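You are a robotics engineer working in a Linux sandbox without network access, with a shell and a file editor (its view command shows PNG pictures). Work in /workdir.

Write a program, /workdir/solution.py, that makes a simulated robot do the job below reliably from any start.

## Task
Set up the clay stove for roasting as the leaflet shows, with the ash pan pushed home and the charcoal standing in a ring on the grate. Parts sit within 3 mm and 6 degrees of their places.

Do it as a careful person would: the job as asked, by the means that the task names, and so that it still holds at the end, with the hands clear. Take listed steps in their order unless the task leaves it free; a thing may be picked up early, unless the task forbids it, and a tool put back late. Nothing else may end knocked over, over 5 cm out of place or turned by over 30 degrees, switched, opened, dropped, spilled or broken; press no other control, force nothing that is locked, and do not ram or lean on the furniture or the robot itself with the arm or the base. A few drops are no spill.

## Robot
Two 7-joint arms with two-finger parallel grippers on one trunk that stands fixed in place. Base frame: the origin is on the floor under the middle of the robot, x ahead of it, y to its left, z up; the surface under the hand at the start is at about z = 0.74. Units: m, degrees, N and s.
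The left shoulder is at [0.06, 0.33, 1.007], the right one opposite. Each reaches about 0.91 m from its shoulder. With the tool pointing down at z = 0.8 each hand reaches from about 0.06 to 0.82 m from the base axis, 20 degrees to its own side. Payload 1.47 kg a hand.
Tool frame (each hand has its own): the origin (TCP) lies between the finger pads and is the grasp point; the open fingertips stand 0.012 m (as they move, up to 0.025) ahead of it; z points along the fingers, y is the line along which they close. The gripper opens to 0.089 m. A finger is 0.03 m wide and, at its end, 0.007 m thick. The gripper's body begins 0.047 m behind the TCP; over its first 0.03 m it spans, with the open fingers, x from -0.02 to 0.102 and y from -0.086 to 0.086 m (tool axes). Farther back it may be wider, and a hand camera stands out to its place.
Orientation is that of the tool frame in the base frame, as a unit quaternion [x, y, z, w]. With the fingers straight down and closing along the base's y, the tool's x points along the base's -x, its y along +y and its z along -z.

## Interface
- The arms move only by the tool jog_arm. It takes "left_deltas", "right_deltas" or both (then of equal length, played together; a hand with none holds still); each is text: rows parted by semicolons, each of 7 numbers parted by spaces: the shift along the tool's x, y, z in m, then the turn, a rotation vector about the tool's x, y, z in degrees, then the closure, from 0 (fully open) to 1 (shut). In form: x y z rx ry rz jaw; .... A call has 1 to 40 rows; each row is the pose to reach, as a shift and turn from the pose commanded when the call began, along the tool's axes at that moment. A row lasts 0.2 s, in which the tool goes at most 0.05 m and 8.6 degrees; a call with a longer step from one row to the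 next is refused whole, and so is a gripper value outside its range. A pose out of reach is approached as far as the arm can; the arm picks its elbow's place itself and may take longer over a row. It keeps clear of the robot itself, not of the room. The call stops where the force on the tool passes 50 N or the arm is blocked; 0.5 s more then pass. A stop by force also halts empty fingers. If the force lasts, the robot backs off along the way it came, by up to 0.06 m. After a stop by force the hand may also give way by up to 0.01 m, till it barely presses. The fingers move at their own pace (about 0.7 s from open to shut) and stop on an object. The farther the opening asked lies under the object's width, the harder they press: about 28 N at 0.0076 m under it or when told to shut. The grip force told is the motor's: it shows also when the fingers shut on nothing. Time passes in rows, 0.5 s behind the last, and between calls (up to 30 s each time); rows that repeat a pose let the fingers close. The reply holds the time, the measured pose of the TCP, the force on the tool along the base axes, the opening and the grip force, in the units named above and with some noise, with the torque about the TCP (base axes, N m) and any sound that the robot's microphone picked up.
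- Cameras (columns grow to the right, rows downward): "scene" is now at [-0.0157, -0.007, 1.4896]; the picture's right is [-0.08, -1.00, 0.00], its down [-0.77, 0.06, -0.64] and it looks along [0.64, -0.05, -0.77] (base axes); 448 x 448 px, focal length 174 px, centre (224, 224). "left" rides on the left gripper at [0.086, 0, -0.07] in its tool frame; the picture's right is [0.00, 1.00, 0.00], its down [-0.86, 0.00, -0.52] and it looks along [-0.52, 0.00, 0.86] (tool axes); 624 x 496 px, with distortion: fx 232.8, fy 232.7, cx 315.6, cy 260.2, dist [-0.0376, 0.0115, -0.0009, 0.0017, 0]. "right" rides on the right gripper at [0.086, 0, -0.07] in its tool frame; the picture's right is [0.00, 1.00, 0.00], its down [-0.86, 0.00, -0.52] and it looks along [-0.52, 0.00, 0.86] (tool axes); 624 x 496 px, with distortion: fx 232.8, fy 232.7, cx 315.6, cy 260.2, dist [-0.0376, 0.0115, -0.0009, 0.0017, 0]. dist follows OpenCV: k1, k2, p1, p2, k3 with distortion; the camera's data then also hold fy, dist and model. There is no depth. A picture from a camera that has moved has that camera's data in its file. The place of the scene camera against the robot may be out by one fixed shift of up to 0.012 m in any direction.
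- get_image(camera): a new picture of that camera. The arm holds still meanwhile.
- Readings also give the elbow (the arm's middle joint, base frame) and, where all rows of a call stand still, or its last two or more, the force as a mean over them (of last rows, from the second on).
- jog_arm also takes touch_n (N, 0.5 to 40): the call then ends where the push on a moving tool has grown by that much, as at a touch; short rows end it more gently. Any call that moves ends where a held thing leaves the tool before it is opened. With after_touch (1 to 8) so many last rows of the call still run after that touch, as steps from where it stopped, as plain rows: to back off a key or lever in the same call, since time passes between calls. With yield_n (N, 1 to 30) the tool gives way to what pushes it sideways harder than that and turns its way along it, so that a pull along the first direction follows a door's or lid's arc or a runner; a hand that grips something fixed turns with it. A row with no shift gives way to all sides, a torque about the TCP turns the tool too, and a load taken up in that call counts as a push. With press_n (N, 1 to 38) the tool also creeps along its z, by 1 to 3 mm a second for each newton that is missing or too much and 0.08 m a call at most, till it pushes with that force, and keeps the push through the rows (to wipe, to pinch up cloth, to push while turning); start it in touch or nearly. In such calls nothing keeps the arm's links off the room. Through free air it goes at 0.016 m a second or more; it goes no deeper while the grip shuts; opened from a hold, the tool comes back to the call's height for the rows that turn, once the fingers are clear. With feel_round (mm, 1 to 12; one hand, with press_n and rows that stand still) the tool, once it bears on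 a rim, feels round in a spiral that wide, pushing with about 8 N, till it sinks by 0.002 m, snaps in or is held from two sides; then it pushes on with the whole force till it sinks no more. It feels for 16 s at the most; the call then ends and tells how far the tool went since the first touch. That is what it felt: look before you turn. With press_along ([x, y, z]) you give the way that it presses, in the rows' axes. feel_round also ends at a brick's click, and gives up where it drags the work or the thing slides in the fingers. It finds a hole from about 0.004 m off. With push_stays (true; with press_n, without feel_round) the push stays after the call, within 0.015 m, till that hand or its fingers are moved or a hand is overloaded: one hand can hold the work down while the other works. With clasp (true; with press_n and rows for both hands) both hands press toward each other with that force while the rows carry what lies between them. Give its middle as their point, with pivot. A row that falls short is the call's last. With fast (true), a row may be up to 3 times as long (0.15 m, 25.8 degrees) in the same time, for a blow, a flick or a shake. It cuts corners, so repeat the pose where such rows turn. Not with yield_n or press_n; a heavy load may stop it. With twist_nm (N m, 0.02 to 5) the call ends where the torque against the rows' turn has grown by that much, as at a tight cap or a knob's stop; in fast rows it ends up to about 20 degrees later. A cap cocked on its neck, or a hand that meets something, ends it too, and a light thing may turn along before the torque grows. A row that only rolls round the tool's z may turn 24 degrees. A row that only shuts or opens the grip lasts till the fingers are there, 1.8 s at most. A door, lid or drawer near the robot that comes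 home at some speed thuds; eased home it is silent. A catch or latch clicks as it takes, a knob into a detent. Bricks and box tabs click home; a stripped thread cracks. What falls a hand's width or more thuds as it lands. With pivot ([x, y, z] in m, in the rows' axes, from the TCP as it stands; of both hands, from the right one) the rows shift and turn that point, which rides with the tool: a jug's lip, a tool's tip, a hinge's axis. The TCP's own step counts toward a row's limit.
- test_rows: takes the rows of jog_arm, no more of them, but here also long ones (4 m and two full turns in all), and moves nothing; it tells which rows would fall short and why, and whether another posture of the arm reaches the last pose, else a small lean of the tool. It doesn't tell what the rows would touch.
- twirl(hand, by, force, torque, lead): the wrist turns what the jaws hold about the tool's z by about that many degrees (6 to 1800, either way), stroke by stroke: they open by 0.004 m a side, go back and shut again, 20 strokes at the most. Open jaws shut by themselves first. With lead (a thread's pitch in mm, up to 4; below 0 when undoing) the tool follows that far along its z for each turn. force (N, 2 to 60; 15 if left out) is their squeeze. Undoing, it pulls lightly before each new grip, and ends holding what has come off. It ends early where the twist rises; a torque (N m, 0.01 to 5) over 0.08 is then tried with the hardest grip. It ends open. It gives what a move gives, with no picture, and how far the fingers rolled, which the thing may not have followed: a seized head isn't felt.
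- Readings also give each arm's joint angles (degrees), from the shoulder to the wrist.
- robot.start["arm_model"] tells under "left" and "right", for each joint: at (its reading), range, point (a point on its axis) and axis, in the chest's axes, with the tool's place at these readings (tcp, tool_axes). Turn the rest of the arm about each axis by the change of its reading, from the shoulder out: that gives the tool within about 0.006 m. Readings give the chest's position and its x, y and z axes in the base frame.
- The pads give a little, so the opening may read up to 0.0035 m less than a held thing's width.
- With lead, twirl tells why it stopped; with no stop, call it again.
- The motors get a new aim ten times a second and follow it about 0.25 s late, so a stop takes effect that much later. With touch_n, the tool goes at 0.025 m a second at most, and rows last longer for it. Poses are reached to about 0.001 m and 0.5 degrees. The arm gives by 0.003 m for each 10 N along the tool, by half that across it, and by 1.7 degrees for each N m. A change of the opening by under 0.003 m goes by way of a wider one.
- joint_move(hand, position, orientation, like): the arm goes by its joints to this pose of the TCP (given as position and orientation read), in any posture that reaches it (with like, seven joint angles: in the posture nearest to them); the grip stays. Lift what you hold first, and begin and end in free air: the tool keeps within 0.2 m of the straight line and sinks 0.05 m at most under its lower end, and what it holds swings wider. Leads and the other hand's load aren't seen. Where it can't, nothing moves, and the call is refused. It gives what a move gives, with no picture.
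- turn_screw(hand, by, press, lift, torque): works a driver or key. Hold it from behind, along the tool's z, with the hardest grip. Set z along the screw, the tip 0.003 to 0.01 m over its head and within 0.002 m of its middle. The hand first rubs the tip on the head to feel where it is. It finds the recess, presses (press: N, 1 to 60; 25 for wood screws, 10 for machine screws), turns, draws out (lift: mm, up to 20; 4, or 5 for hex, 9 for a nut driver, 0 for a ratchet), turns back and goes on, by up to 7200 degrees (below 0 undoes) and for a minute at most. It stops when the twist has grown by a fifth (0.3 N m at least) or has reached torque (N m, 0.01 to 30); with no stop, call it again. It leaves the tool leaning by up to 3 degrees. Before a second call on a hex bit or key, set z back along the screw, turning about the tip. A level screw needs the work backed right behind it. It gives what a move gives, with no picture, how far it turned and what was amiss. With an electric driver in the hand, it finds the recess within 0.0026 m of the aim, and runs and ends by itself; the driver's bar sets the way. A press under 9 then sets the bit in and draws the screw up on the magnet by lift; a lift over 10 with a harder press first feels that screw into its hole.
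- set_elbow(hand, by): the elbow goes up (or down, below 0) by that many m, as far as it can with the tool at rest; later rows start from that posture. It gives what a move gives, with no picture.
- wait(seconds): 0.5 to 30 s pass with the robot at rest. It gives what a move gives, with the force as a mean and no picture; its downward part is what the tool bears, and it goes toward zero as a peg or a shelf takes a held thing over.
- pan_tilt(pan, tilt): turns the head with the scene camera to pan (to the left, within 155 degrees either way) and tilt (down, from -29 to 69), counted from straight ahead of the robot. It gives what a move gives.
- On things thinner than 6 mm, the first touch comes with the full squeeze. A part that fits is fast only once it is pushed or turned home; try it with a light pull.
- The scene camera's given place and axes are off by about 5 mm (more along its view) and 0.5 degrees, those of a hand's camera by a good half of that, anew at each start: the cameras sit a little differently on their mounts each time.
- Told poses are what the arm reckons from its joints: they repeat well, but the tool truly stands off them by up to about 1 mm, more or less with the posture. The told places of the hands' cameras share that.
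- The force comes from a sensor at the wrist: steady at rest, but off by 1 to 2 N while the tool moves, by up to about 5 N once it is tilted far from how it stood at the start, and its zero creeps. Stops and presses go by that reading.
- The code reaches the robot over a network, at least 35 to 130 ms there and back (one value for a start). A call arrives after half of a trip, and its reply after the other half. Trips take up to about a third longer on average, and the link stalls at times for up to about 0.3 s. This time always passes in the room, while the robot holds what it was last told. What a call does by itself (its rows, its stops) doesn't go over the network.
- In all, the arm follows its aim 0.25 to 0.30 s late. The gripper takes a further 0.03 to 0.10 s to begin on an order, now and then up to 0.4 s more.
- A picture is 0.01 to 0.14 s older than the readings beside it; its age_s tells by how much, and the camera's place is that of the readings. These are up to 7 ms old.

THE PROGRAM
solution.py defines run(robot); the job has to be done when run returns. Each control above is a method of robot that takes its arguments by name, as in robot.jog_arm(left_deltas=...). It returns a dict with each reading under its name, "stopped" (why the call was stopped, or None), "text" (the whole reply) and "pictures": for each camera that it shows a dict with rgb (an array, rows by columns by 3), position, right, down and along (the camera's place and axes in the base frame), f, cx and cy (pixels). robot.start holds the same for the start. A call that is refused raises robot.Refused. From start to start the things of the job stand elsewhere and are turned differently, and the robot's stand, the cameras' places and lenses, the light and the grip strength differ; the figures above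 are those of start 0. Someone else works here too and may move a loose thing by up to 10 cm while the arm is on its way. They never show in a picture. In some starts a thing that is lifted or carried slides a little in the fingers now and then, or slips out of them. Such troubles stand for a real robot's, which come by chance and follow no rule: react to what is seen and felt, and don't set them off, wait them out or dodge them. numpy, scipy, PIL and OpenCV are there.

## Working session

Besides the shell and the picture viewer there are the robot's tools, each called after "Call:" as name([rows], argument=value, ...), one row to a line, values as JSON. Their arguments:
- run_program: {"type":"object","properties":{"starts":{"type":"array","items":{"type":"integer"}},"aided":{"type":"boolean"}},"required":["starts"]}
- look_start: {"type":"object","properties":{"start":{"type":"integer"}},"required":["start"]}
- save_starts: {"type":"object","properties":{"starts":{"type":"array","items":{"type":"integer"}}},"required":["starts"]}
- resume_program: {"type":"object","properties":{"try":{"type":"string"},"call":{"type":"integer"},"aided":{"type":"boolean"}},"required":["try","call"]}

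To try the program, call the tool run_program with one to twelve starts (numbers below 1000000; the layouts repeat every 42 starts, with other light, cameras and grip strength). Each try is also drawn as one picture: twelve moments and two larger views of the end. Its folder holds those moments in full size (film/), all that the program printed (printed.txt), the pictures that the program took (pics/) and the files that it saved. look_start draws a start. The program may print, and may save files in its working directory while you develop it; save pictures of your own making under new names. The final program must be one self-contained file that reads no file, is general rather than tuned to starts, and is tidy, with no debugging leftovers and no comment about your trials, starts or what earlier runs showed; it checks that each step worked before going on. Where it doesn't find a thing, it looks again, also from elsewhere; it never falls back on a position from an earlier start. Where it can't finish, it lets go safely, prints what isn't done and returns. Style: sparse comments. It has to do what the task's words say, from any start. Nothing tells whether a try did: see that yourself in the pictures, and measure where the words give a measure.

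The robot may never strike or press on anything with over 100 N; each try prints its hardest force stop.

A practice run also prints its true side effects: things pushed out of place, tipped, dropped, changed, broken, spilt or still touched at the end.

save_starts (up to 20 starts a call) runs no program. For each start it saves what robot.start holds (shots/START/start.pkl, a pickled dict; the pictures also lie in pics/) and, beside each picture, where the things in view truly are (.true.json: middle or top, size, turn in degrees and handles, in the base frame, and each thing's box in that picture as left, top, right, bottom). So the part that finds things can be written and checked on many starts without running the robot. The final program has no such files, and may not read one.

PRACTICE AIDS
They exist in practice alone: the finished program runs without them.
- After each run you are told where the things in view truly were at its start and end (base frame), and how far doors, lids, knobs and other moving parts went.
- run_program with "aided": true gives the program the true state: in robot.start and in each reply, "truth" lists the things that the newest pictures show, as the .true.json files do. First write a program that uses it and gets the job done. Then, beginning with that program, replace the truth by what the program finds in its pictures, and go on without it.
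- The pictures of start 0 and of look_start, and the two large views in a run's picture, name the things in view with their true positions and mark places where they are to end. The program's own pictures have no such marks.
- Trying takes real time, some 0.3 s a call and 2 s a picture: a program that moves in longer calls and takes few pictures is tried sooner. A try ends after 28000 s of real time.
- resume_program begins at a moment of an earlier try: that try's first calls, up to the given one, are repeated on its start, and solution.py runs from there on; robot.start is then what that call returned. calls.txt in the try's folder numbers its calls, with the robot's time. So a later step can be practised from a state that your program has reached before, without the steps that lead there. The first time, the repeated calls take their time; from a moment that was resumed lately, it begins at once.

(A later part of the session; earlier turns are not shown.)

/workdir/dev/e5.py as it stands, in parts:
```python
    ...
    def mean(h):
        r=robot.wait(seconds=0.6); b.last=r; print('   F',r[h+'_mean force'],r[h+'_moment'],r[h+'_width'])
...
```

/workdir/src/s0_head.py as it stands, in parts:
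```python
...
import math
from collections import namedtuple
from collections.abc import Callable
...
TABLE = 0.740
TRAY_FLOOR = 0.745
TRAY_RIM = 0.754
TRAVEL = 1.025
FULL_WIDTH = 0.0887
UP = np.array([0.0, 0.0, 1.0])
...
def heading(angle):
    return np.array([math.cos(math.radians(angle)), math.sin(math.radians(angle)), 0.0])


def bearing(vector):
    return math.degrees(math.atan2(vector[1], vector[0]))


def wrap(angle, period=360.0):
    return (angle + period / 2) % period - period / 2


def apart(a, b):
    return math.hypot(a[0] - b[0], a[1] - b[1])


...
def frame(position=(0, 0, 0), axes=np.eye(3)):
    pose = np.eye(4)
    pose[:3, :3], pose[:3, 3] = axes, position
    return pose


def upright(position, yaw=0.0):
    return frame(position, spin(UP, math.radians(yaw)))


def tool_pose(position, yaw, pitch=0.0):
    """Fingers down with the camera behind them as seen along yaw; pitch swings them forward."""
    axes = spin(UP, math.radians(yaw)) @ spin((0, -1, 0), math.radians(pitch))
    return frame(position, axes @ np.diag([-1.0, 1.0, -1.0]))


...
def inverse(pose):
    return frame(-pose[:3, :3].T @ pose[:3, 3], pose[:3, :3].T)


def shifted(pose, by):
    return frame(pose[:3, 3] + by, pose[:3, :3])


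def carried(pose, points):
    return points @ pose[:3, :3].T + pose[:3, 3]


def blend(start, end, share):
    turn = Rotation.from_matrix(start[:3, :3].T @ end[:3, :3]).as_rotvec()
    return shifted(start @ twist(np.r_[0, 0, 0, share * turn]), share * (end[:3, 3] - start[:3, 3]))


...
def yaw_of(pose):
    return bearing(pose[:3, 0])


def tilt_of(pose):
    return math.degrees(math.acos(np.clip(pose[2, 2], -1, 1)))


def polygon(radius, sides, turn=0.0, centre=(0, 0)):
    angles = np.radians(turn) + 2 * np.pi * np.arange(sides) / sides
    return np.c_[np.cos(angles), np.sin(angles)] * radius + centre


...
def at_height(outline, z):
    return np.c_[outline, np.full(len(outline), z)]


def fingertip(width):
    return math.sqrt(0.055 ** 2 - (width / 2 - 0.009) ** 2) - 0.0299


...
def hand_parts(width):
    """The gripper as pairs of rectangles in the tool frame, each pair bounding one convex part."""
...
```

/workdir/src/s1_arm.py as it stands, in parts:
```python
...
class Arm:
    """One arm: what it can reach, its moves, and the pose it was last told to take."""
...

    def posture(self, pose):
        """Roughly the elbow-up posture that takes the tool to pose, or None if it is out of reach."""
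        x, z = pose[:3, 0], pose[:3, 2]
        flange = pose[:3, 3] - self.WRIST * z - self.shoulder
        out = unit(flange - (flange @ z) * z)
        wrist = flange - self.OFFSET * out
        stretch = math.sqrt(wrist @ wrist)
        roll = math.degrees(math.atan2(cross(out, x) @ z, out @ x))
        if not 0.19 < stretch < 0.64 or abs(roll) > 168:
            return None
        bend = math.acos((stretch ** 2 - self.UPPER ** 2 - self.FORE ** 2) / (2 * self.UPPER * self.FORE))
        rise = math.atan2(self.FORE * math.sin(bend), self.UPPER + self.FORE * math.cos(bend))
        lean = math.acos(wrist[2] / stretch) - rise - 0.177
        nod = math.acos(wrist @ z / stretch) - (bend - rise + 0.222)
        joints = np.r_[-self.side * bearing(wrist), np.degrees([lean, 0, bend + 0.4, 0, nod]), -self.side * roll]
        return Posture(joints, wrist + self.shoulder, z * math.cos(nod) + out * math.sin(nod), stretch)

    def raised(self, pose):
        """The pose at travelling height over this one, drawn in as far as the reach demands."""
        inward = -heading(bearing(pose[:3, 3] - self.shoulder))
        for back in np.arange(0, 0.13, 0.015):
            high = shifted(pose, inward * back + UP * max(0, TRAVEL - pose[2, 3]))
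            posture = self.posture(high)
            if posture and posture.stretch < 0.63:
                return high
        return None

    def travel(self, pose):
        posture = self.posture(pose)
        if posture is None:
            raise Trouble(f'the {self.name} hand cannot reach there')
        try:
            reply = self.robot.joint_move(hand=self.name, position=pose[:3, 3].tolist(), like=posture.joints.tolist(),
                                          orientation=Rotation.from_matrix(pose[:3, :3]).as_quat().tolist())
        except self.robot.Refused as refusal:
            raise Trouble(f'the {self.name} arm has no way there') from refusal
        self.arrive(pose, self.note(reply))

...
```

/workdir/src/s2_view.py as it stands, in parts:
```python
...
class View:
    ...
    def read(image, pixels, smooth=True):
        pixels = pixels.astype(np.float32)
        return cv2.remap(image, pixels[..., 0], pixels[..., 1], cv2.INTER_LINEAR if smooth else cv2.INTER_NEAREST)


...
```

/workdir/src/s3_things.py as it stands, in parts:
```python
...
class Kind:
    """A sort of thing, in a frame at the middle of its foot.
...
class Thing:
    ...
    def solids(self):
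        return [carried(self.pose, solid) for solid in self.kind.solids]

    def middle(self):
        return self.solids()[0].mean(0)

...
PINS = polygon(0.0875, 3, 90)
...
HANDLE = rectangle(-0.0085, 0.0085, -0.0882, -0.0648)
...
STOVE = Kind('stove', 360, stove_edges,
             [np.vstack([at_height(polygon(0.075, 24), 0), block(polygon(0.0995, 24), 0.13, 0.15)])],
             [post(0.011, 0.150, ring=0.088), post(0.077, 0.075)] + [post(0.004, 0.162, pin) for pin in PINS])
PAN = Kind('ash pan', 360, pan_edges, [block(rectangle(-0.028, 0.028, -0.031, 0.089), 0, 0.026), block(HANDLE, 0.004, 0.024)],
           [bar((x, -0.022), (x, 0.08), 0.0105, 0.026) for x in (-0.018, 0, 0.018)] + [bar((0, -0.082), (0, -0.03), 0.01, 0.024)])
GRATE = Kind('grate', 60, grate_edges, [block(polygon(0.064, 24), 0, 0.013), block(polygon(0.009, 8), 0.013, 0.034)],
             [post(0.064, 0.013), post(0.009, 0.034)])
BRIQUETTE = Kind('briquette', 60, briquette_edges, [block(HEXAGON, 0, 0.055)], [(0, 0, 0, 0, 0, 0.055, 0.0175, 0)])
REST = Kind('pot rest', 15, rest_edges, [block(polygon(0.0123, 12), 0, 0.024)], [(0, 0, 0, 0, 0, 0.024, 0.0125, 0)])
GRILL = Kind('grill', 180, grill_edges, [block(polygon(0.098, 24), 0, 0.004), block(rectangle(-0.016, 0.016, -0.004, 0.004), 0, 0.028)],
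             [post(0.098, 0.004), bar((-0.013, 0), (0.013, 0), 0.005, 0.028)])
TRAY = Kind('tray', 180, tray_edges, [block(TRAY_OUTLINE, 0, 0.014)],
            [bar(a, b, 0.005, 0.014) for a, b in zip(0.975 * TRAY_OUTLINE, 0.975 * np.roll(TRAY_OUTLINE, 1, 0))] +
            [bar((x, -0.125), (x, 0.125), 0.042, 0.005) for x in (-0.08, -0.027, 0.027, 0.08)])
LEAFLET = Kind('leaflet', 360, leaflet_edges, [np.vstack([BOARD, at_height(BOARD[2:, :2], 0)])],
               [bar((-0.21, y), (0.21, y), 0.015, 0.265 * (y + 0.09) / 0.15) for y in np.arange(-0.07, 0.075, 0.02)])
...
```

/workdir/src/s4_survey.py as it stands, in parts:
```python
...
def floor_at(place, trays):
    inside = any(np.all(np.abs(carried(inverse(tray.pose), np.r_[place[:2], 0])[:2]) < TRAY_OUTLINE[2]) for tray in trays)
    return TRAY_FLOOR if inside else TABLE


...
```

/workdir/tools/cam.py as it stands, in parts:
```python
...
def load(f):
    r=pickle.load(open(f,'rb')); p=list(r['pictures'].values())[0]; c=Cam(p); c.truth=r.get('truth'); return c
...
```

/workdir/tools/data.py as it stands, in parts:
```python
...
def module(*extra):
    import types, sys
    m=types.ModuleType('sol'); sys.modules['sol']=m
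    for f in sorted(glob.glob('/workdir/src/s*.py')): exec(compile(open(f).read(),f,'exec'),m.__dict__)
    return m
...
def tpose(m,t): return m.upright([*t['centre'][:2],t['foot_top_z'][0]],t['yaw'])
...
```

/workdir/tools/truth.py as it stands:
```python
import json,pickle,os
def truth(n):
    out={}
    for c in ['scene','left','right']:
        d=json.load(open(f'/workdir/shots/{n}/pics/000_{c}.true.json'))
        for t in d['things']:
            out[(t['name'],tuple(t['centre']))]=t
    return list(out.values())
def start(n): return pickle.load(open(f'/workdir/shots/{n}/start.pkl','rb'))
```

View /workdir/v/a.png

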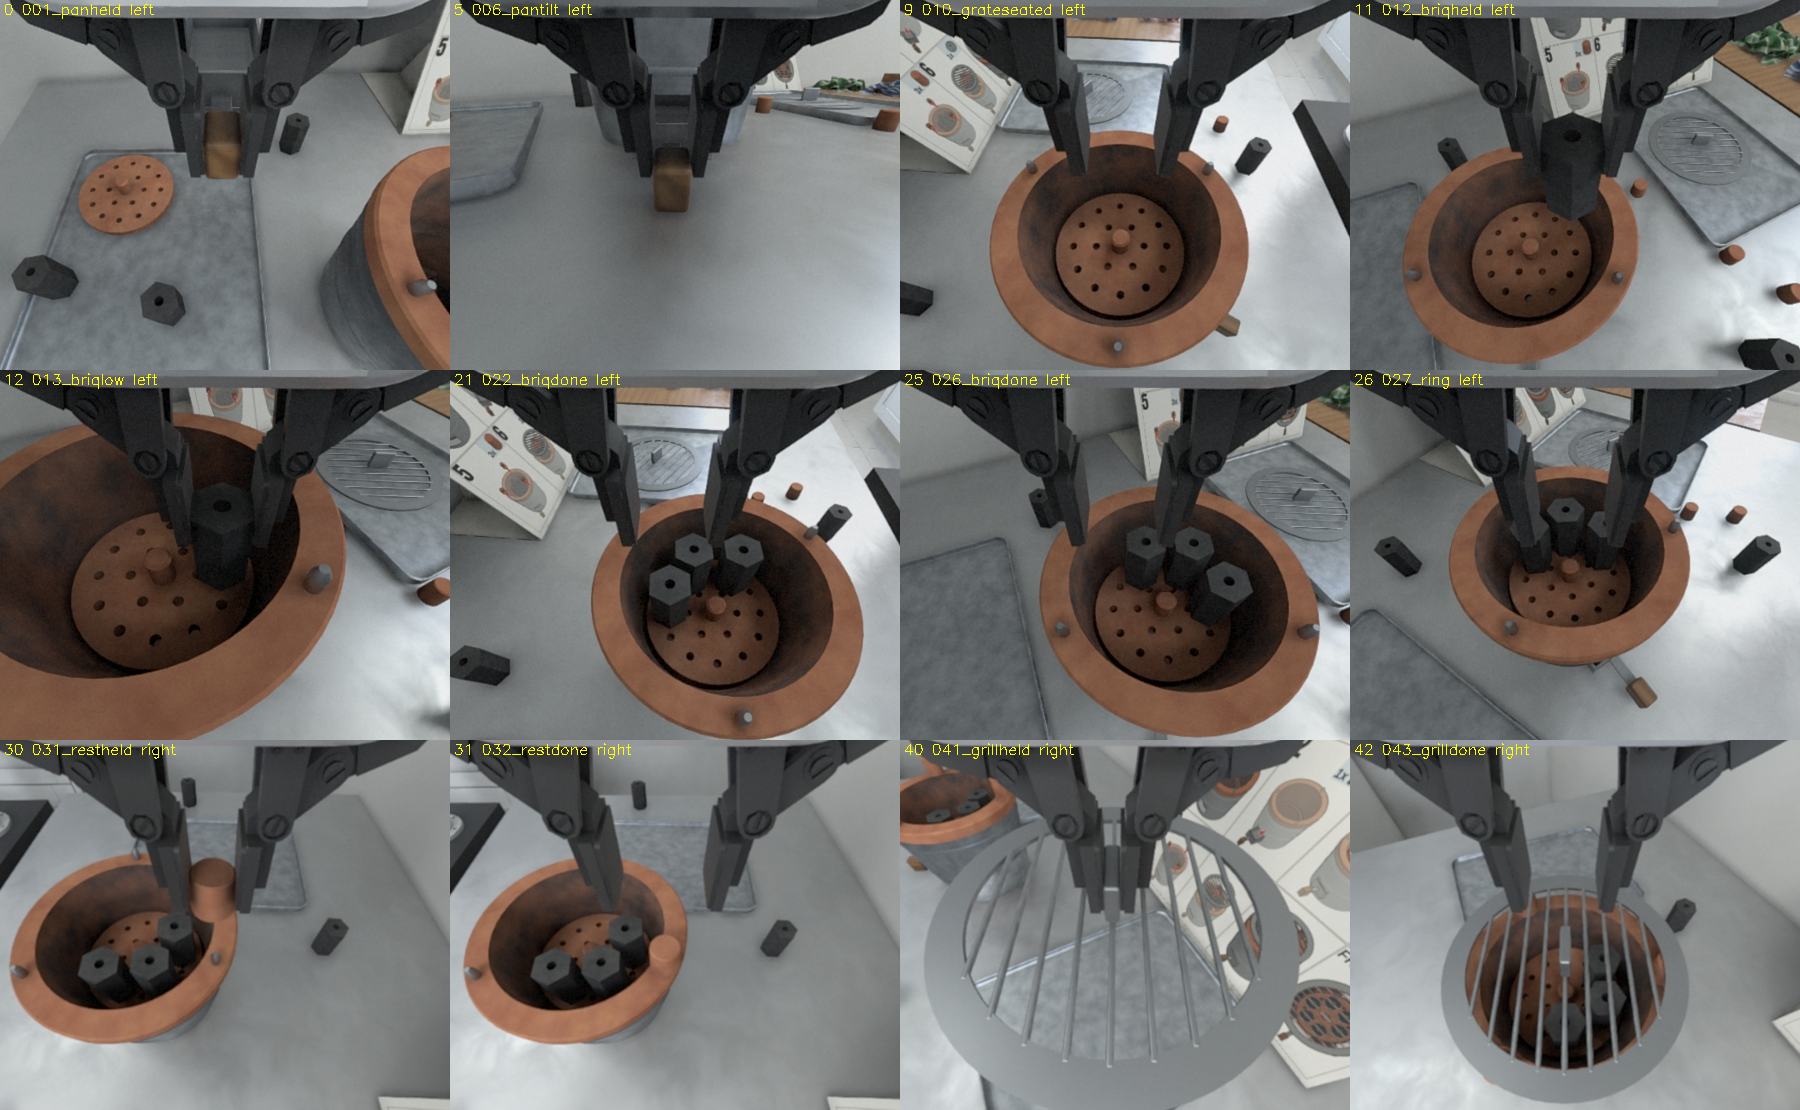

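```bash
cd /workdir && df -h . | tail -1 && python - <<'E'
p='/workdir/src/s1_arm.py'; s=open(p).read()
a=s.index("    def raised(self"); b=s.index("    def travel(self")
s=s[:a]+'''    def way_up(self, pose, hover):
        """Stations from hover straight over pose to travelling height, drawn in where the reach demands."""
        inward = -heading(bearing(pose[:3, 3] - self.shoulder))
        climb = max(hover, TRAVEL - pose[2, 3])
        stations, back = [], 0.0
        for rise in np.linspace(hover, climb, 1 + math.ceil((climb - hover) / 0.06)):
            while not self.posture(shifted(pose, inward * back + UP * rise), 0.635):
                back += 0.006
                if back > 0.12 or not stations:
                    return None
            stations.append(shifted(pose, inward * back + UP * rise))
        return stations

'''+s[b:]
s=s.replace("def posture(self, pose):","def posture(self, pose, reach=0.645):").replace("0.19 < stretch < 0.64 or abs(roll) > 168","0.19 < stretch < reach or abs(roll) > 172")
open(p,'w').write(s)
p='/workdir/src/s3_things.py'; s=open(p).read()
s=s.replace("Kind('pot rest', 15,","Kind('pot rest', 20,")
open(p,'w').write(s)
E
cat > src/s5_plan.py <<'E'


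# ---------------------------------------------------------------- planning

@dataclass(frozen=True, eq=False)
class Seat:
    """Where a part belongs, in the stove's frame, whose -y points out of the ash door."""
    kind: Kind
    pose: np.ndarray


@dataclass(frozen=True, eq=False)
class Grip:
    """A pose of the tool in a thing's frame, and the thing's width there."""
    pose: np.ndarray
    width: float
    cost: float


Hold = namedtuple('Hold', 'cost arm grip')
Move = namedtuple('Move', 'cost arm grip thing goal seat')

SEATS = ([Seat(PAN, upright((0, -0.049, 0.014))), Seat(GRATE, upright((0, 0, 0.075)))] +
         [Seat(BRIQUETTE, upright(0.041 * heading(angle) + 0.088 * UP, angle)) for angle in range(0, 360, 60)] +
         [Seat(REST, upright((*pin, 0.150))) for pin in PINS] + [Seat(GRILL, upright((0, 0, 0.174)))])
PAN_ENTRY = frame((0, -0.148, 0.004))
PAN_LIFT = frame((0, 0, 0.004))
PITCHES = (0, 15, -15, 30, -30, 45, -45)
HOVER = 0.05
SPARE = 0.016
PLAY = 0.007
ROOM = np.array([[0.5, 0, 0.5, 0, 3, 0, TABLE], [0, -0.12, 0, 0.12, 0.13, 0, 2]])


def pinches(centre, low, width, yaws, pitches=PITCHES, ahead=0.0085, cost=0.0):
    """Grips on the upright line through centre, with the lowest corner of the fingers at low."""
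    grips = []
    for yaw, pitch in itertools.product(yaws, pitches):
        z = low + ahead * math.cos(math.radians(pitch)) + 0.015 * abs(math.sin(math.radians(pitch)))
        pose = tool_pose((*centre[:2], z), yaw, pitch) @ frame((0, 0, ahead - fingertip(width)))
        grips.append(Grip(pose, width, cost + (pitch / 25) ** 2))
    return grips


PUSHING = pinches(HANDLE.mean(0), 0.005, 0.017, [90], [28, 38], cost=-1.2)
GRIPS = {
    STOVE: [grip for angle in range(0, 360, 30) if angle % 120 != 90
            for grip in pinches(0.088 * heading(angle), 0.130, 0.024, (angle + 90, angle - 90), PITCHES[:5])],
    PAN: (PUSHING + pinches(HANDLE.mean(0), 0.005, 0.017, (90, -90), cost=0.5) + pinches((0, 0.02), 0.005, 0.055, (90, -90)) +
          pinches((0, 0.0875), 0.008, 0.003, (0, 180), PITCHES[:5], cost=3)),
    GRATE: pinches((0, 0), 0.017, 0.018, range(0, 360, 20)),
    BRIQUETTE: pinches((0, 0), 0.0365, 0.031, range(30, 360, 60)),
    REST: pinches((0, 0), 0.008, 0.024, range(0, 360, 20)),
    GRILL: pinches((0, 0), 0.008, 0.008, (0, 180))}
TIPPING = {BRIQUETTE: pinches((0, 0), 0.028, 0.035, (0, 180), (35, -35, 45, -45, 55, -55), ahead=0.001, cost=-2),
           REST: pinches((0, 0), 0.003, 0.024, (0, 180), (45, -45), ahead=-0.0025, cost=-2)}
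END_OVER_END = frame((0, 0, 0.055), np.diag([1.0, -1.0, -1.0]))


@lru_cache(maxsize=None)
def hand_points(width):
    points = []
    for index, (front, back) in enumerate(hand_parts(width)):
        pitch = 0.008 if index < 6 else 0.02
        sides = (front[1] - front[0], front[3] - front[0], back[0] - front[0])
        for u, v, w in itertools.product(*(np.linspace(0, 1, 2 + int(np.linalg.norm(side) / pitch)) for side in sides)):
            if {u, v, w} & {0, 1}:
                corners = front + w * (back - front)
                points.append(corners[0] + u * (corners[1] - corners[0]) + v * (corners[3] - corners[0]))
    return np.array(points)


def arm_points(arm, pose, opening):
    """Points on the hand, and on the lower half of the wrist and forearm."""
    posture = arm.posture(pose, 0.6488)
    spine = posture.wrist - np.arange(-0.03, 0.1, 0.04)[:, None] * posture.forearm
    shell = np.vstack([at_height(polygon(0.05, 6), -0.025), -0.055 * UP])
    return np.vstack([carried(pose, hand_points(round(opening, 3))), (spine[:, None] + shell).reshape(-1, 3)])


def gaps(points, bulks):
    """For each bulk, how far the points stay beside it or, counting double, above it."""
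    start, along = bulks[:, :2] @ (1, 1j), (bulks[:, 2:4] - bulks[:, :2]) @ (1, 1j)

    def beside(flat, rows):
        offset = flat[:, None] - start[rows]
        share = np.clip((offset * np.conj(along[rows])).real / (np.abs(along[rows]) ** 2 + 1e-12), 0, 1)
        return np.abs(np.abs(offset - share * along[rows]) - bulks[rows, 5]) - bulks[rows, 4]

    flat = points[:, :2] @ (1, 1j)
    result = np.maximum(beside(flat.mean(keepdims=True), slice(None))[0] - np.abs(flat - flat.mean()).max(),
                        2 * (points[:, 2].min() - bulks[:, 6]))
    near = result < 0.05
    result[near] = np.maximum(beside(flat, near), 2 * (points[:, 2:] - bulks[near, 6])).min(0)
    return result


def strain(arm, pose):
    """A cost for poses near the arm's limits, infinite beyond them."""
    posture = arm.posture(pose, 0.635)
    if posture is None or abs(posture.joints[6]) > 162:
        return math.inf
    return (max(0, posture.stretch - 0.58) / 0.05 + max(0, 0.26 - posture.stretch) / 0.04 +
            max(0, abs(posture.joints[6]) - 120) / 30 + max(0, posture.joints[0] - 40) / 20)


def hover_over(kind, pose, seat):
    """How high a part is held over its place for a last look: clear of the stove, if it goes there."""
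    return HOVER if seat is None or kind is PAN else max(0.04, TABLE + 0.178 - pose[2, 3])


class Scene:
    """The obstacles to a hand that moves one thing."""

    def __init__(self, things):
        self.bulks = np.vstack([ROOM] + [thing.bulks() for thing in things])
        self.known = {}

    def visit(self, arm, grip, thing, taking, seat=None):
        """The cost of taking the thing from its pose, or of leaving it there; infinite if that is not possible."""
        pose = thing.pose @ grip.pose
        key = (arm.name, taking, grip.width, (np.round(pose, 4) + 0.0).tobytes())
        if key not in self.known:
            self.known[key] = self.reckon(arm, grip, thing, pose, taking, seat)
        return self.known[key]

    def reckon(self, arm, grip, thing, pose, taking, seat):
        cost = strain(arm, pose)
        opening = min(FULL_WIDTH, grip.width + (SPARE if taking and pose[2, 3] < TABLE + 0.1 else PLAY))
        stations = cost < math.inf and arm.way_up(pose, hover_over(thing.kind, thing.pose, seat))
        if not stations or strain(arm, stations[-1]) == math.inf:
            return math.inf
        gap = gaps(arm_points(arm, pose, opening), self.bulks).min()
        for station in stations:
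            if gap > 0.002 and (station is stations[0] or apart(station[:3, 3], pose[:3, 3]) > 0):
                points = arm_points(arm, station, FULL_WIDTH if taking else opening)
                if thing.kind is not STOVE:
                    points = np.vstack([points, thing.solids()[0] + station[:3, 3] - pose[:3, 3]])
                gap = min(gap, gaps(points, self.bulks).min() - 0.002)
        return cost + max(0, 0.012 - gap) / 0.006 if gap > 0.002 else math.inf


def channel(arm, grip, stove_pose):
    """The cost of pushing the pan in with this grip, and the points that hand and pan sweep meanwhile."""
    home = stove_pose @ SEATS[0].pose
    pans = [blend(home @ PAN_ENTRY, home @ PAN_LIFT, share) for share in np.linspace(0, 1, 6)]
    cost = max(strain(arm, pan @ grip.pose) for pan in pans)
    if cost == math.inf or not all(arm.way_up(pan @ grip.pose, HOVER) for pan in (pans[0], pans[-1])):
        return math.inf, None
    if np.ptp([arm.posture(pan @ grip.pose).joints[6] for pan in pans]) > 90:
        return math.inf, None
    points = [np.vstack([arm_points(arm, pan @ grip.pose, grip.width + PLAY), *Thing(PAN, pan).solids()]) for pan in pans]
    return cost, np.vstack(points)


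class World:
    """What stands where, and what to move next."""

    def __init__(self, arms):
        self.arms = arms
        self.stove, self.fixtures, self.loose, self.seated = None, [], [], []
        self.failures = Counter()

    def vacant(self):
        return [seat for seat in SEATS if seat not in self.seated]

    def sitting(self, seat):
        return Thing(seat.kind, self.stove.pose @ seat.pose)

    def things(self, *without):
        things = [self.stove, *self.fixtures, *self.loose, *map(self.sitting, self.seated)]
        return [thing for thing in things if thing not in without]

    def floor(self, place):
        return floor_at(place, [thing for thing in self.fixtures if thing.kind is TRAY])

    def holds(self, thing, grips):
        scene = Scene(self.things(thing))
        holds = [Hold(grip.cost + self.failures[arm, grip] + scene.visit(arm, grip, thing, True), arm, grip)
                 for arm in self.arms for grip in grips]
        return sorted((hold for hold in holds if hold.cost < math.inf), key=lambda hold: hold.cost)

    def finishes(self, scene, arm, grip, kind):
        """The ways to seat a thing that is held like this, as cost, goal and seat."""
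        if kind is PAN:
            cost, points = channel(arm, grip, self.stove.pose) if grip in PUSHING else (math.inf, None)
            others = [thing for thing in self.things(self.stove) if thing.kind is not PAN]
            if cost < math.inf and gaps(points, Scene(others).bulks).min() > 0.003:
                yield cost, self.sitting(SEATS[0]).pose, SEATS[0]
            return
        for seat in self.vacant():
            for turn in np.arange(0, 360, kind.period) if seat.kind is kind else ():
                goal = self.sitting(seat).pose @ upright((0, 0, 0), turn)
                cost = scene.visit(arm, grip, Thing(kind, goal), False, seat)
                if cost < math.inf:
                    yield cost, goal, seat

    def direct(self, thing, limit):
        """The best move of a thing straight to a seat that costs less than limit."""
        scene, best = Scene(self.things(thing)), None
        for cost, arm, grip in self.holds(thing, GRIPS[thing.kind]) if tilt_of(thing.pose) < 5 else ():
            if cost >= limit:
                break
            for extra, goal, seat in self.finishes(scene, arm, grip, thing.kind):
                if cost + extra < limit:
                    limit, best = cost + extra, Move(cost + extra, arm, grip, thing, goal, seat)
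        return best

    def spots(self, thing, keep_clear):
        """Free places among the things on the table, the roomiest and nearest first."""
        sides = [other.place[1] for other in self.things() if other.kind in (STOVE, TRAY, LEAFLET)]
        places = np.array(list(itertools.product(np.arange(0.3, 0.71, 0.025), np.arange(min(sides) - 0.05, max(sides) + 0.11, 0.025))))
        bulks = np.vstack([other.bulks() for other in self.things(thing)] + keep_clear)
        bulks = bulks[bulks[:, 6] > TRAY_FLOOR + 0.002]
        bulks[:, 4] += np.clip((bulks[:, 6] - TRAY_RIM) * 0.3, 0, 0.04)
        size = np.hypot(*thing.kind.solids[0][:, :2].T).max() if thing.kind is not PAN else 0.07
        rooms = np.array([gaps(np.array([[*place, 0]]), bulks).min() - size for place in places])
        costs = np.maximum(0, 0.05 - rooms) / 0.02 + np.linalg.norm(places - thing.place[:2], axis=1) / 0.4
        return [(costs[k], places[k]) for k in np.argsort(costs) if rooms[k] > 0.012]

    def relay(self, thing, keep_clear=None):
        """The best move to a free place: one from which a seat can be reached, or one out of keep_clear."""
        kind, scene = thing.kind, Scene(self.things(thing))
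        starts = [(thing, hold) for hold in self.holds(thing, GRIPS[kind])]
        if thing.lying:
            ends = [thing] + ([Thing(kind, thing.pose @ END_OVER_END)] if kind is BRIQUETTE else [])
            starts = [(end, hold) for end in ends for hold in self.holds(end, TIPPING.get(kind, []))]
        starts = sorted(starts, key=lambda start: start[1].cost)
        starts = [start for arm in self.arms for start in [start for start in starts if start[1].arm is arm][:3]]
        finishers = [Hold(grip.cost, arm, grip) for arm in self.arms for grip in GRIPS[kind] if kind is PAN or grip.cost < 0.5]
        if starts and keep_clear is None:
            finishers = [Hold(cost + self.failures[arm, grip] + min(way[0] for way in ways), arm, grip) for cost, arm, grip in finishers
                         for ways in [list(self.finishes(scene, arm, grip, kind))] if ways]
        finishers = sorted(finishers, key=lambda hold: hold.cost)
        best, limit = None, math.inf
        least = min((hold.cost for _, hold in starts), default=math.inf) + min((hold.cost for hold in finishers), default=math.inf)
        for place_cost, place in self.spots(thing, keep_clear or []) if least < math.inf else ():
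            if least + place_cost > limit - 1:
                break
            for yaw in range(0, 360, 30):
                there = Thing(kind, upright((*place, self.floor(place)), yaw))
                if kind is PAN and gaps(np.vstack(there.solids()), self.raised_bulks(thing, keep_clear)).min() < 0.015:
                    continue
                cost, start, hold = min(((hold.cost + scene.visit(hold.arm, hold.grip, there, False), start, hold) for start, hold in starts),
                                        key=lambda option: option[0])
                for onward, arm, grip in finishers:
                    if place_cost + cost + onward > limit - 0.3:
                        break
                    total = place_cost + cost + onward + scene.visit(arm, grip, there, True)
                    if total < limit:
                        limit, best = total, Move(total, hold.arm, hold.grip, start, there.pose, None)
        return best

    def raised_bulks(self, thing, keep_clear):
        bulks = np.vstack([other.bulks() for other in self.things(thing)] + (keep_clear or []))
        return bulks[bulks[:, 6] > TRAY_FLOOR + 0.002]

    def stove_choices(self):
        """Poses for the stove, by the trouble of dragging it there and of fetching things to it."""
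        stove, choices = self.stove, []
        for place in [stove.place[:2]] + list(itertools.product(np.arange(0.38, 0.68, 0.015), np.arange(-0.3, 0.45, 0.015))):
            way = apart(place, stove.place)
            for turn in range(-180, 180, 10):
                stays = way == 0 and turn == 0
                serving = [arm for arm in self.arms if apart(arm.shoulder, place) < (0.655 if stays else 0.635)]
                if serving and way < 0.35:
                    relays = sum(all(apart(arm.shoulder, thing.place) > 0.76 for arm in serving) for thing in self.loose)
                    choices.append((0.03 * relays + (0 if stays else 0.06 + way + 0.0007 * abs(turn)), tuple(place), turn, stays))
        return sorted(choices)

    def stove_goal(self, stuck):
        """Where the stove should stand, the things that are in the way of that, and the room to keep clear."""
        stove, best, limit = self.stove, None, math.inf
        others = self.things(stove)
        bulks = [ROOM[1:]] + [thing.bulks() for thing in others]
        owners = np.repeat(np.array([None] + others), [len(rows) for rows in bulks])
        bulks = np.vstack(bulks)
        low = bulks[:, 6] < TRAY_RIM + 0.002
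        dragged = {}
        for cost, place, turn, stays in self.stove_choices():
            if cost >= limit:
                break
            if place not in dragged:
                track = np.linspace(stove.place[:2], place, 12)
                before, during, after = (gaps(at_height(points, 0), bulks) for points in (track[:1], track, track[-1:]))
                touched = (during < np.where(low, 0.088, 0.12)) & (during < before - 0.002)
                dragged[place] = set(owners[touched | (~low & (after < 0.14) & (after < before - 0.002))])
            pose = upright((*place, TABLE), stove.yaw + turn)
            for arm, grip in itertools.product(self.arms, PUSHING):
                if not dragged[place] <= set(self.loose) - stuck:
                    break
                effort, points = channel(arm, grip, pose)
                if effort > (2.5 if stays else 1.5):
                    continue
                margin = 0.004 if stays else np.where(low, 0.004, 0.018)
                blockers = dragged[place] | {thing for thing in owners[gaps(points, bulks) < margin] if not thing or thing.kind is not PAN}
                total = cost + 0.02 * (effort + grip.cost) + sum(0.04 if thing and thing.kind in TIPPING else 0.1 for thing in blockers)
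                if total < limit and blockers <= set(self.loose) - stuck:
                    limit, best = total, (None if stays else pose, blockers, pose)
        return best

    def drag(self, goal):
        """The best grip for sliding the stove to goal, or at least a part of the way."""
        stove = self.stove
        scene, holds = Scene(self.things(stove)), self.holds(stove, GRIPS[STOVE])
        for share in (1, 0.7, 0.45, 0.25):
            moves = []
            end = blend(stove.pose, goal, share)
            for cost, arm, grip in holds:
                poses = [blend(stove.pose, end, part) @ grip.pose for part in np.linspace(0, 1.1, 12)]
                effort = max(strain(arm, pose) for pose in poses)
                if effort < math.inf and np.abs(np.diff([arm.posture(pose).joints[6] for pose in poses])).max() < 60:
                    gap = min(gaps(arm_points(arm, pose, 0.03), scene.bulks).min() for pose in poses[::2])
                    if gap > 0.01:
                        moves.append(Move(cost + effort + scene.visit(arm, grip, Thing(STOVE, end), True), arm, grip, stove, end, None))
            best = min(moves, key=lambda move: move.cost, default=None)
            if best and best.cost < math.inf:
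                return best
        return None

    def make_room(self):
        """The next move towards a stove that both the hands and the pan can get at, or None if it stands well."""
        stuck = set()
        while choice := self.stove_goal(stuck):
            goal, blockers, pose = choice
            door = carried(pose, np.array([[0, 0, 0], [0, -0.42, 0]]))
            keep_clear = [np.array([[*door[0, :2], *door[1, :2], 0.055, 0, 0.77], [*pose[:2, 3], *self.stove.place[:2], 0.11, 0, 0.89]])]
            for thing in blockers:
                if move := self.relay(thing, keep_clear):
                    return move
            if not blockers:
                return None if goal is None else self.drag(goal)
            stuck |= blockers
        return None

    def next_move(self):
        kind = self.vacant()[0].kind
        if kind is PAN and (move := self.make_room()):
            return move
        things = sorted((thing for thing in self.loose if thing.kind is kind), key=lambda thing: apart(thing.place, self.stove.place))
        for limit, relays in ((4, False), (4, True), (math.inf, False)):
            for thing in things:
                move = self.relay(thing) if relays else self.direct(thing, limit)
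                if move and (not relays or move.cost + 1.5 < (self.direct(thing, math.inf) or Move(math.inf, *[None] * 5)).cost):
                    return move
        return None
E
sed -i 's/^from collections import namedtuple/from collections import Counter, namedtuple/' src/s0_head.py
python - <<'E'
import pickle,sys,json
sys.path.insert(0,'/workdir/tools')
from truth import truth
print([t for t in truth(4) if 'leaf' in t['name'] or 'rest' in t['name']])
E
ls runs/010_start44; cat runs/010_start44/printed.txt | head
```

```text
/dev/vda        252G  2.2G   79G   3% /
[{'name': 'pot rest', 'centre': [0.676, -0.286, 0.759], 'size': [0.025, 0.025, 0.024], 'yaw': -127.0, 'tilt': 11, 'foot_top_z': [0.744, 0.774], 'box': [285, 300, 297, 315]}, {'name': 'pot rest', 'centre': [0.425, -0.169, 0.752], 'size': [0.025, 0.025, 0.024], 'yaw': -73.0, 'tilt': 0, 'foot_top_z': [0.74, 0.764], 'box': [344, 186, 360, 203]}, {'name': 'pot rest', 'centre': [0.371, -0.321, 0.752], 'size': [0.025, 0.025, 0.024], 'yaw': -179.0, 'tilt': 0, 'foot_top_z': [0.74, 0.764], 'box': [251, 152, 269, 170]}]
calls.txt
film
film.png
log.pkl
pics
printed.txt
solution.py
no ik left S1 0.014
no ik left S2 0.014
no ik right S1 0.007
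no ik right S2 0.007
```

```bash
cd /workdir && cat > tools/mock.py <<'E'
import sys; sys.path.insert(0,'/workdir/tools')
from data import *
import time,types,math
m=module()
L=pickle.load(open('/workdir/dev/layouts.pkl','rb'))
KINDS={'clay stove':m.STOVE,'ash pan':m.PAN,'clay grate':m.GRATE,'charcoal briquette':m.BRIQUETTE,'pot rest':m.REST,'round grill':m.GRILL,'charcoal tray':m.TRAY,'grill tray':m.TRAY}
st=pickle.load(open('/workdir/shots/0/start.pkl','rb')); rb=types.SimpleNamespace(start=st)
def build(k,rng=None):
    W=m.World([m.Arm(rb,'left'),m.Arm(rb,'right')])
    for t in L[k]:
        if t['name'] not in KINDS: continue
        th=m.Thing(KINDS[t['name']],tpose(m,t))
        if th.kind is m.STOVE: W.stove=th
        elif th.kind is m.TRAY: W.fixtures.append(th)
        else: W.loose.append(th)
        if t['name']=='grill tray': W.fixtures.append(m.Thing(m.LEAFLET,m.upright((0.875 if t['centre'][0]<.644 else .925,t['centre'][1]+.02,.74),-90)))
    for kind,n in((m.BRIQUETTE,6),(m.REST,3)):
        while sum(t.kind is kind for t in W.loose)<n:
            for d in np.arange(.15,.3,.01):
                th=m.Thing(kind,m.upright(W.stove.place+d*m.heading(m.bearing(W.stove.place)),0))
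                if m.gaps(th.solids()[0]+(0,0,.004),m.Scene(W.things()).bulks).min()>.005: break
            W.loose.append(th)
    return W
def pitch(P): return round(math.degrees(math.acos(min(1,-P[2,2]))))
def play(W,verbose=False):
    out=[]; s0=W.stove; worst=0
    for i in range(40):
        if not W.vacant(): break
        t=time.time(); mv=W.next_move(); worst=max(worst,time.time()-t)
        if mv is None: out.append('STUCK-'+W.vacant()[0].kind.name); break
        c={m.STOVE:'S',m.PAN:'P',m.GRATE:'G',m.BRIQUETTE:'B',m.REST:'R',m.GRILL:'L'}[mv.thing.kind]
        p=pitch(mv.thing.pose@mv.grip.pose)
        out.append((c if mv.seat or c=='S' else '~'+c.lower())+mv.arm.name[0]+(str(p) if p else ''))
        if verbose: print(out[-1],np.round(mv.thing.place[:2],3),round(mv.thing.yaw),'->',np.round(mv.goal[:2,3],3),round(m.yaw_of(mv.goal)),round(mv.cost,1),round(time.time()-t,1))
        if c=='S': W.stove=m.Thing(m.STOVE,m.blend(W.stove.pose,mv.goal,.96)); continue
        W.loose.remove(min(W.loose,key=lambda t:m.apart(t.middle(),mv.thing.middle())))
        if mv.seat: W.seated.append(mv.seat)
        else: W.loose.append(m.Thing(mv.thing.kind,mv.goal))
    return f"{m.apart(s0.place,W.stove.place)*100:.0f}cm {m.wrap(W.stove.yaw-s0.yaw):.0f}d {worst:.0f}s "+' '.join(out)
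if __name__=='__main__':
    ks=[int(a) for a in sys.argv[1:]]
    for k in ks: print(k,play(build(k),len(ks)==1),flush=True)
E
cat > tools/mockall.sh <<'E'
export OMP_NUM_THREADS=1
python /workdir/tools/mock.py $(seq 0 2 41) > /tmp/o0 2>&1 & python /workdir/tools/mock.py $(seq 1 2 41) > /tmp/o1 2>&1; wait; sort -n /tmp/o0 /tmp/o1
E
timeout 500 python tools/mock.py 2
```

```text
Sl [ 0.655 -0.006] -17 -> [ 0.59  -0.015] -17 0.0 1.0
~pl30 [ 0.848 -0.01 ] 16 -> [ 0.325 -0.097] 180 8.7 2.1
Pr28 [ 0.325 -0.097] 180 -> [ 0.578 -0.061] -17 1.2 0.7
Gl [0.719 0.335] -87 -> [ 0.593 -0.015] 43 0.2 0.1
Bl [0.531 0.168] 79 -> [ 0.553 -0.003] 43 0.7 0.2
Bl [0.614 0.214] -51 -> [0.623 0.013] -77 0.8 0.1
Bl15 [0.533 0.235] 48 -> [ 0.602 -0.055] 103 1.2 0.1
Bl [0.413 0.223] 168 -> [0.583 0.025] 163 1.6 0.2
Bl [0.471 0.289] -177 -> [ 0.563 -0.043] 103 1.6 0.1
~bl [0.498 0.472] -82 -> [0.4   0.078] 0 3.2 0.2
Br [0.4   0.078] 0 -> [ 0.632 -0.027] 43 2.2 0.1
Rr15 [ 0.491 -0.147] -109 -> [ 0.507 -0.034] -57 0.4 0.3
Rr15 [ 0.659 -0.228] -123 -> [ 0.652 -0.079] 3 2.0 0.2
Rr15 [ 0.522 -0.337] 111 -> [0.618 0.069] -97 1.5 0.1
Lr [ 0.713 -0.371] -88 -> [ 0.593 -0.015] 163 0.0 0.0
2 6cm 0d 2s Sl ~pl30 Pr28 Gl Bl Bl Bl15 Bl Bl ~bl Br Rr15 Rr15 Rr15 Lr
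```

```bash
cd /workdir && timeout 560 bash tools/mockall.sh
```

```text
0 7cm -67d 6s ~br15 Sl ~pl15 Pl28 Gl Br Bl30 Bl Bl Bl Bl Rr Rr Rr15 Lr
1 10cm -19d 3s Sr Pl28 Gl15 Br Br Br15 ~bl Br ~bl Br ~bl Br Rr15 Rr Rr15 Lr
2 6cm 0d 2s Sl ~pl30 Pr28 Gl Bl Bl Bl15 Bl Bl ~bl Br Rr15 Rr15 Rr15 Lr
3 11cm 67d 5s ~bl15 ~br15 Sr ~pl Pl28 Gl Br Bl Bl15 Bl Bl Bl Rr Rr Rr Lr
4 0cm 58d 8s Sr Pr28 Gl15 Br Br Br ~bl45 Br ~bl Br ~bl Br Rr Rr Rr15 Lr
5 0cm 0d 1s ~bl15 ~pl Pl28 Gl15 Bl15 Bl Bl Bl Bl STUCK-briquette
6 0cm 0d 3s ~lr15 ~pl30 Pr28 Gl15 Bl15 Br15 Br Br STUCK-briquette
7 0cm 0d 2s ~pl15 Pr28 Gl Br Bl Bl15 Bl Br STUCK-briquette
8 0cm 38d 2s Sl STUCK-ash pan
9 12cm 58d 9s ~bl Sl ~bl15 Sl ~pl15 Pl28 Gl Bl Bl Bl Bl Bl Bl Rr Rr Rr15 Lr
10 0cm 0d 1s ~pl Pr28 Gl Bl Bl15 Bl Bl Bl Bl Rl15 Rl15 Rr Lr
11 7cm -19d 1s Sl ~pl Pr28 Gl15 Br Bl Bl Bl Bl Bl Rr Rr15 Rr15 Lr
12 0cm -67d 6s Sr ~pl15 Pl28 Gl15 Br Br Br15 Br ~bl Br ~bl Br Rr Rr Rr15 Lr
13 0cm 0d 1s ~bl15 STUCK-ash pan
14 0cm 29d 1s Sl ~pl15 Pr28 Gl Bl Bl Bl15 Bl Bl STUCK-briquette
15 7cm -77d 24s ~pl15 Sl15 Pr28 Gl Bl15 Bl Bl15 Bl Bl Bl Rl Rl Rl15 Lr30
16 4cm 19d 5s ~bl Sl ~pl15 Pl28 Gl Bl Bl Bl Bl Bl ~bl15 Bl Rl Rl15 Rr15 Lr15
17 0cm -48d 1s Sl Pr38 Gl Bl Bl Bl Bl Bl ~bl30 Br Rr Rr Rr Lr
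18 3cm -58d 5s ~bl15 Sl Pr28 Gl Bl15 Bl15 Br30 Bl Bl STUCK-briquette
19 8cm 0d 4s ~bl15 ~bl15 Sl STUCK-ash pan
20 5cm -77d 2s Sl15 ~pl30 Pr28 Gl Bl15 Bl Bl Bl Bl ~bl15 Bl Rr15 Rl Rr30 Lr30
21 3cm -58d 7s ~bl Sl ~pl15 Pl28 Gl Bl Bl30 Bl Bl Bl Bl Rr15 Rr15 Rr15 Lr
22 4cm 10d 2s ~bl15 Sl ~pl15 Pl28 Gl Bl Bl Bl15 Bl Bl Bl Rl Rr15 Rl15 Lr30
23 0cm 77d 4s Sl ~pl Pr28 Gl Bl15 Bl Bl Bl Bl Bl Rr15 Rl Rr15 Lr15
24 0cm 19d 2s Sl STUCK-ash pan
25 0cm -67d 2s Sl Pl28 Gl Bl Bl Bl15 Bl Bl STUCK-briquette
26 0cm 77d 4s Sr STUCK-ash pan
27 0cm 67d 4s Sl STUCK-ash pan
28 0cm 58d 4s Sl ~pl Pr28 Gl Bl15 Bl Bl15 Bl Bl Bl Rr Rr15 Rl15 Lr30
29 0cm 0d 1s ~pl45 Pl28 Gl Bl Bl Bl Bl Bl ~bl30 Bl Rr15 Rr15 Rl15 Lr15
30 4cm -38d 3s Sl ~pl Pr28 Gl Bl15 Bl15 Bl Bl Bl STUCK-briquette
31 0cm 0d 1s Pr28 Gl15 Br Br Br15 Br ~bl Br STUCK-briquette
32 6cm -38d 3s Sl ~pl Pr28 Gl Br Bl Bl Bl Bl STUCK-briquette
33 0cm 0d 1s ~pl15 Pr28 Gl Bl15 Bl Bl Bl ~bl15 Bl ~bl15 Bl Rl Rr15 Rr15 Lr15
34 14cm 10d 9s ~rr ~br ~rr Sr ~pl Pl28 Gl Br Bl Br Bl Br Bl Rr15 Rr30 Rr15 Lr
35 0cm 0d 1s ~rl15 STUCK-ash pan
36 0cm 0d 1s Pr28 Gl15 Br Br Br15 Br Br ~bl Br Rr Rr15 Rr15 Lr
37 11cm 67d 5s ~bl Sr Pr38 Gl15 Br15 Bl Bl15 Bl Bl Bl Rr Rr Rr15 Lr
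38 12cm -77d 6s ~br Sr15 Pr28 Gl15 Br Br Br15 Br ~bl Br ~bl Br Rr Rr15 Rr15 Lr
39 3cm 10d 8s ~bl ~rl15 Sl STUCK-ash pan
40 6cm -48d 4s ~br15 Sl ~pl15 Pl28 Gl Bl Br Br Bl Bl ~br30 Bl Rr15 Rr Rr15 Lr
41 0cm 86d 7s Sl STUCK-ash pan
```

```bash
cd /workdir && cat > /tmp/t6.py <<'E'
import sys; sys.path.insert(0,'/workdir/tools')
from mock import *
for k in map(int,sys.argv[1:]):
    W=build(k); r=play(W)
    if not W.vacant(): print(k,'ok'); continue
    kind=W.vacant()[0].kind
    for th in W.loose:
        if th.kind is kind:
            H=W.holds(th,m.GRIPS[kind]); sc=m.Scene(W.things(th))
            reach=[(a.name[0],round(a.posture(th.pose@g.pose,.6488).stretch,3),round(a.posture(th.pose@g.pose,.6488).joints[6]),pitch(g.pose),g.width,round(m.gaps(m.arm_points(a,th.pose@g.pose,g.width+.016),sc.bulks).min()*1000)) for a in W.arms for g in m.GRIPS[kind] if a.posture(th.pose@g.pose,.6488)]
            F=sum(1 for a in W.arms for g in m.GRIPS[kind] if list(W.finishes(sc,a,g,kind)))
            print(k,kind.name,np.round(th.place[:2],3),round(th.yaw),'stove',np.round(W.stove.place[:2],2),round(W.stove.yaw),'holds',len(H),'fin',F,'spots',len(W.spots(th,[])),str(reach[:5]).replace('np.float64','') if not H else '')
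E
python /tmp/t6.py 5 6 7 14 18 25 30 31 32 > /tmp/o0 & python /tmp/t6.py 8 13 19 24 26 27 35 39 41 > /tmp/o1; wait; cat /tmp/o0 /tmp/o1
```

```text
5 briquette [0.743 0.375] 0 stove [0.61 0.31] -178 holds 0 fin 6 spots 263 [('l', 0.61, -154, 0, 0.031, -11), ('l', 0.55, -151, 15, 0.031, -13), ('l', 0.501, -144, 30, 0.031, -31), ('l', 0.467, -133, 45, 0.031, -63), ('l', 0.61, -94, 0, 0.031, -11)]
6 briquette [0.329 0.341] -115 stove [ 0.65 -0.06] 5 holds 38 fin 0 spots 221 
6 briquette [0.473 0.534] 91 stove [ 0.65 -0.06] 5 holds 42 fin 0 spots 203 
7 briquette [0.556 0.51 ] -150 stove [0.63 0.02] 1 holds 40 fin 0 spots 270 
14 briquette [ 0.719 -0.025] 0 stove [ 0.57 -0.02] -25 holds 0 fin 12 spots 126 [('l', 0.64, -117, 15, 0.031, -11), ('l', 0.614, -110, 30, 0.031, -11), ('l', 0.597, -101, 45, 0.031, -12), ('l', 0.644, -66, 15, 0.031, -11), ('l', 0.621, -73, 30, 0.031, -10)]
18 briquette [ 0.721 -0.026] 160 stove [ 0.55 -0.08] 26 holds 0 fin 12 spots 186 [('l', 0.624, 42, 15, 0.031, -4), ('l', 0.582, 49, 30, 0.031, -9), ('l', 0.552, 60, 45, 0.031, -12), ('l', 0.614, 156, 15, 0.031, 5), ('l', 0.563, 151, 30, 0.031, -1)]
25 briquette [0.71  0.053] 0 stove [0.56 0.04] -162 holds 0 fin 12 spots 84 [('l', 0.631, -127, 0, 0.031, -10), ('l', 0.593, -122, 15, 0.031, -11), ('l', 0.562, -115, 30, 0.031, -14), ('l', 0.541, -105, 45, 0.031, -27), ('l', 0.631, -67, 0, 0.031, -10)]
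30 briquette [0.777 0.   ] 0 stove [0.59 0.  ] -128 holds 0 fin 12 spots 284 [('l', 0.647, -114, 30, 0.031, -10), ('l', 0.627, -105, 45, 0.031, -11), ('l', 0.648, -6, 15, 0.031, 3), ('l', 0.593, -7, 30, 0.031, -10), ('l', 0.556, -10, 45, 0.031, -11)]
31 briquette [0.67  0.427] 52 stove [ 0.65 -0.08] 2 holds 29 fin 0 spots 280 
32 briquette [0.845 0.019] -148 stove [ 0.59 -0.02] -128 holds 0 fin 6 spots 32 [('l', 0.64, 123, 45, 0.031, 55), ('l', 0.622, -139, 45, 0.031, -11), ('l', 0.64, -57, 45, 0.031, 55), ('l', 0.622, 41, 45, 0.031, -11), ('r', 0.635, -142, 45, 0.031, -11)]
8 ash pan [0.876 0.127] -59 stove [0.55 0.04] -20 holds 0 fin 2 spots 14 [('l', 0.641, -120, 28, 0.017, 11), ('l', 0.624, -113, 38, 0.017, -5), ('l', 0.637, -119, 30, 0.017, 11), ('l', 0.615, -108, 45, 0.017, -9), ('l', 0.637, 61, 30, 0.017, 11)]
13 ash pan [ 0.8   -0.009] 104 stove [ 0.57 -0.05] -180 holds 0 fin 1 spots 6 [('l', 0.633, 51, 30, 0.055, -7), ('l', 0.606, 63, 45, 0.055, -11), ('l', 0.633, -129, 30, 0.055, -11), ('l', 0.606, -117, 45, 0.055, -22), ('l', 0.628, -52, 15, 0.003, -11)]
19 ash pan [0.75  0.186] 76 stove [ 0.59 -0.02] 12 holds 14 fin 2 spots 0 
24 ash pan [0.884 0.065] 77 stove [ 0.41 -0.04] -3 holds 1 fin 2 spots 0 
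26 ash pan [0.845 0.035] 95 stove [ 0.45 -0.09] -9 holds 6 fin 2 spots 0 
27 ash pan [0.696 0.222] -90 stove [0.62 0.04] -25 holds 0 fin 2 spots 21 [('l', 0.384, -164, 28, 0.017, -9), ('l', 0.359, -160, 38, 0.017, -9), ('l', 0.494, -169, 0, 0.017, 11), ('l', 0.43, -167, 15, 0.017, 11), ('l', 0.564, -170, 15, 0.017, 11)]
35 ash pan [0.773 0.046] -106 stove [0.49 0.06] 2 holds 3 fin 2 spots 0 
39 ash pan [0.691 0.242] -90 stove [0.64 0.07] -166 holds 0 fin 2 spots 0 [('l', 0.375, -167, 28, 0.017, -14), ('l', 0.35, -163, 38, 0.017, -16), ('l', 0.486, -171, 0, 0.017, 0), ('l', 0.421, -169, 15, 0.017, 3), ('l', 0.556, -172, 15, 0.017, -1)]
41 ash pan [0.823 0.107] 162 stove [0.61 0.05] -8 holds 0 fin 2 spots 19 [('l', 0.603, 6, 30, 0.003, -11)]
```

```bash
cd /workdir && cat > dev/e7.py <<'E'


def run(robot):
    L, R = Arm(robot, 'left'), Arm(robot, 'right')
    R.travel(tool_pose((0.28, -0.5, 1.08), 90)); L.travel(tool_pose((0.36, 0.1, 1.03), 20, 28))
    def test(pose, tag):
        step = inverse(L.pose) @ pose
        row = ' '.join(f'{v:.5f}' for v in (*step[:3, 3], *Rotation.from_matrix(step[:3, :3]).as_rotvec(degrees=True), 0))
        try: t = robot.test_rows(left_deltas=row)['text']
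        except robot.Refused as e: t = 'REF ' + str(e)
        p = L.posture(pose, 0.6488)
        print(tag, np.round(pose[:3, 3], 2), p and (round(p.stretch, 3), int(p.joints[6]), np.round(p.wrist, 2)), t[:170].replace('\n', ' '))
    for y in (0.1, 0, -0.1):
        for x in (0.34, 0.31, 0.28, 0.25):
            test(tool_pose((x, y, 0.79), 0, 28), 'in')
    for x, y in ((0.28, -0.2), (0.35, -0.2), (0.22, 0), (0.25, 0.3), (0.3, 0.3)):
        test(tool_pose((x, y, 0.79), 120, 0), 'v')
    L.travel(tool_pose((0.6, 0.2, 1.03), 170, -30))
    for r in (0.81, 0.82, 0.825, 0.83, 0.84):
        test(tool_pose((0.06 + r * 0.96, 0.33 - r * 0.28, 0.80), 164, -30), 'far')
    for r in (0.85, 0.86, 0.87):
        test(tool_pose((0.06 + r * 0.96, 0.33 - r * 0.28, 0.80), 164, -45), 'far')
E
cat src/s0_head.py src/s1_arm.py src/s2_view.py dev/e7.py > solution.py
```

```text
(no output)
```

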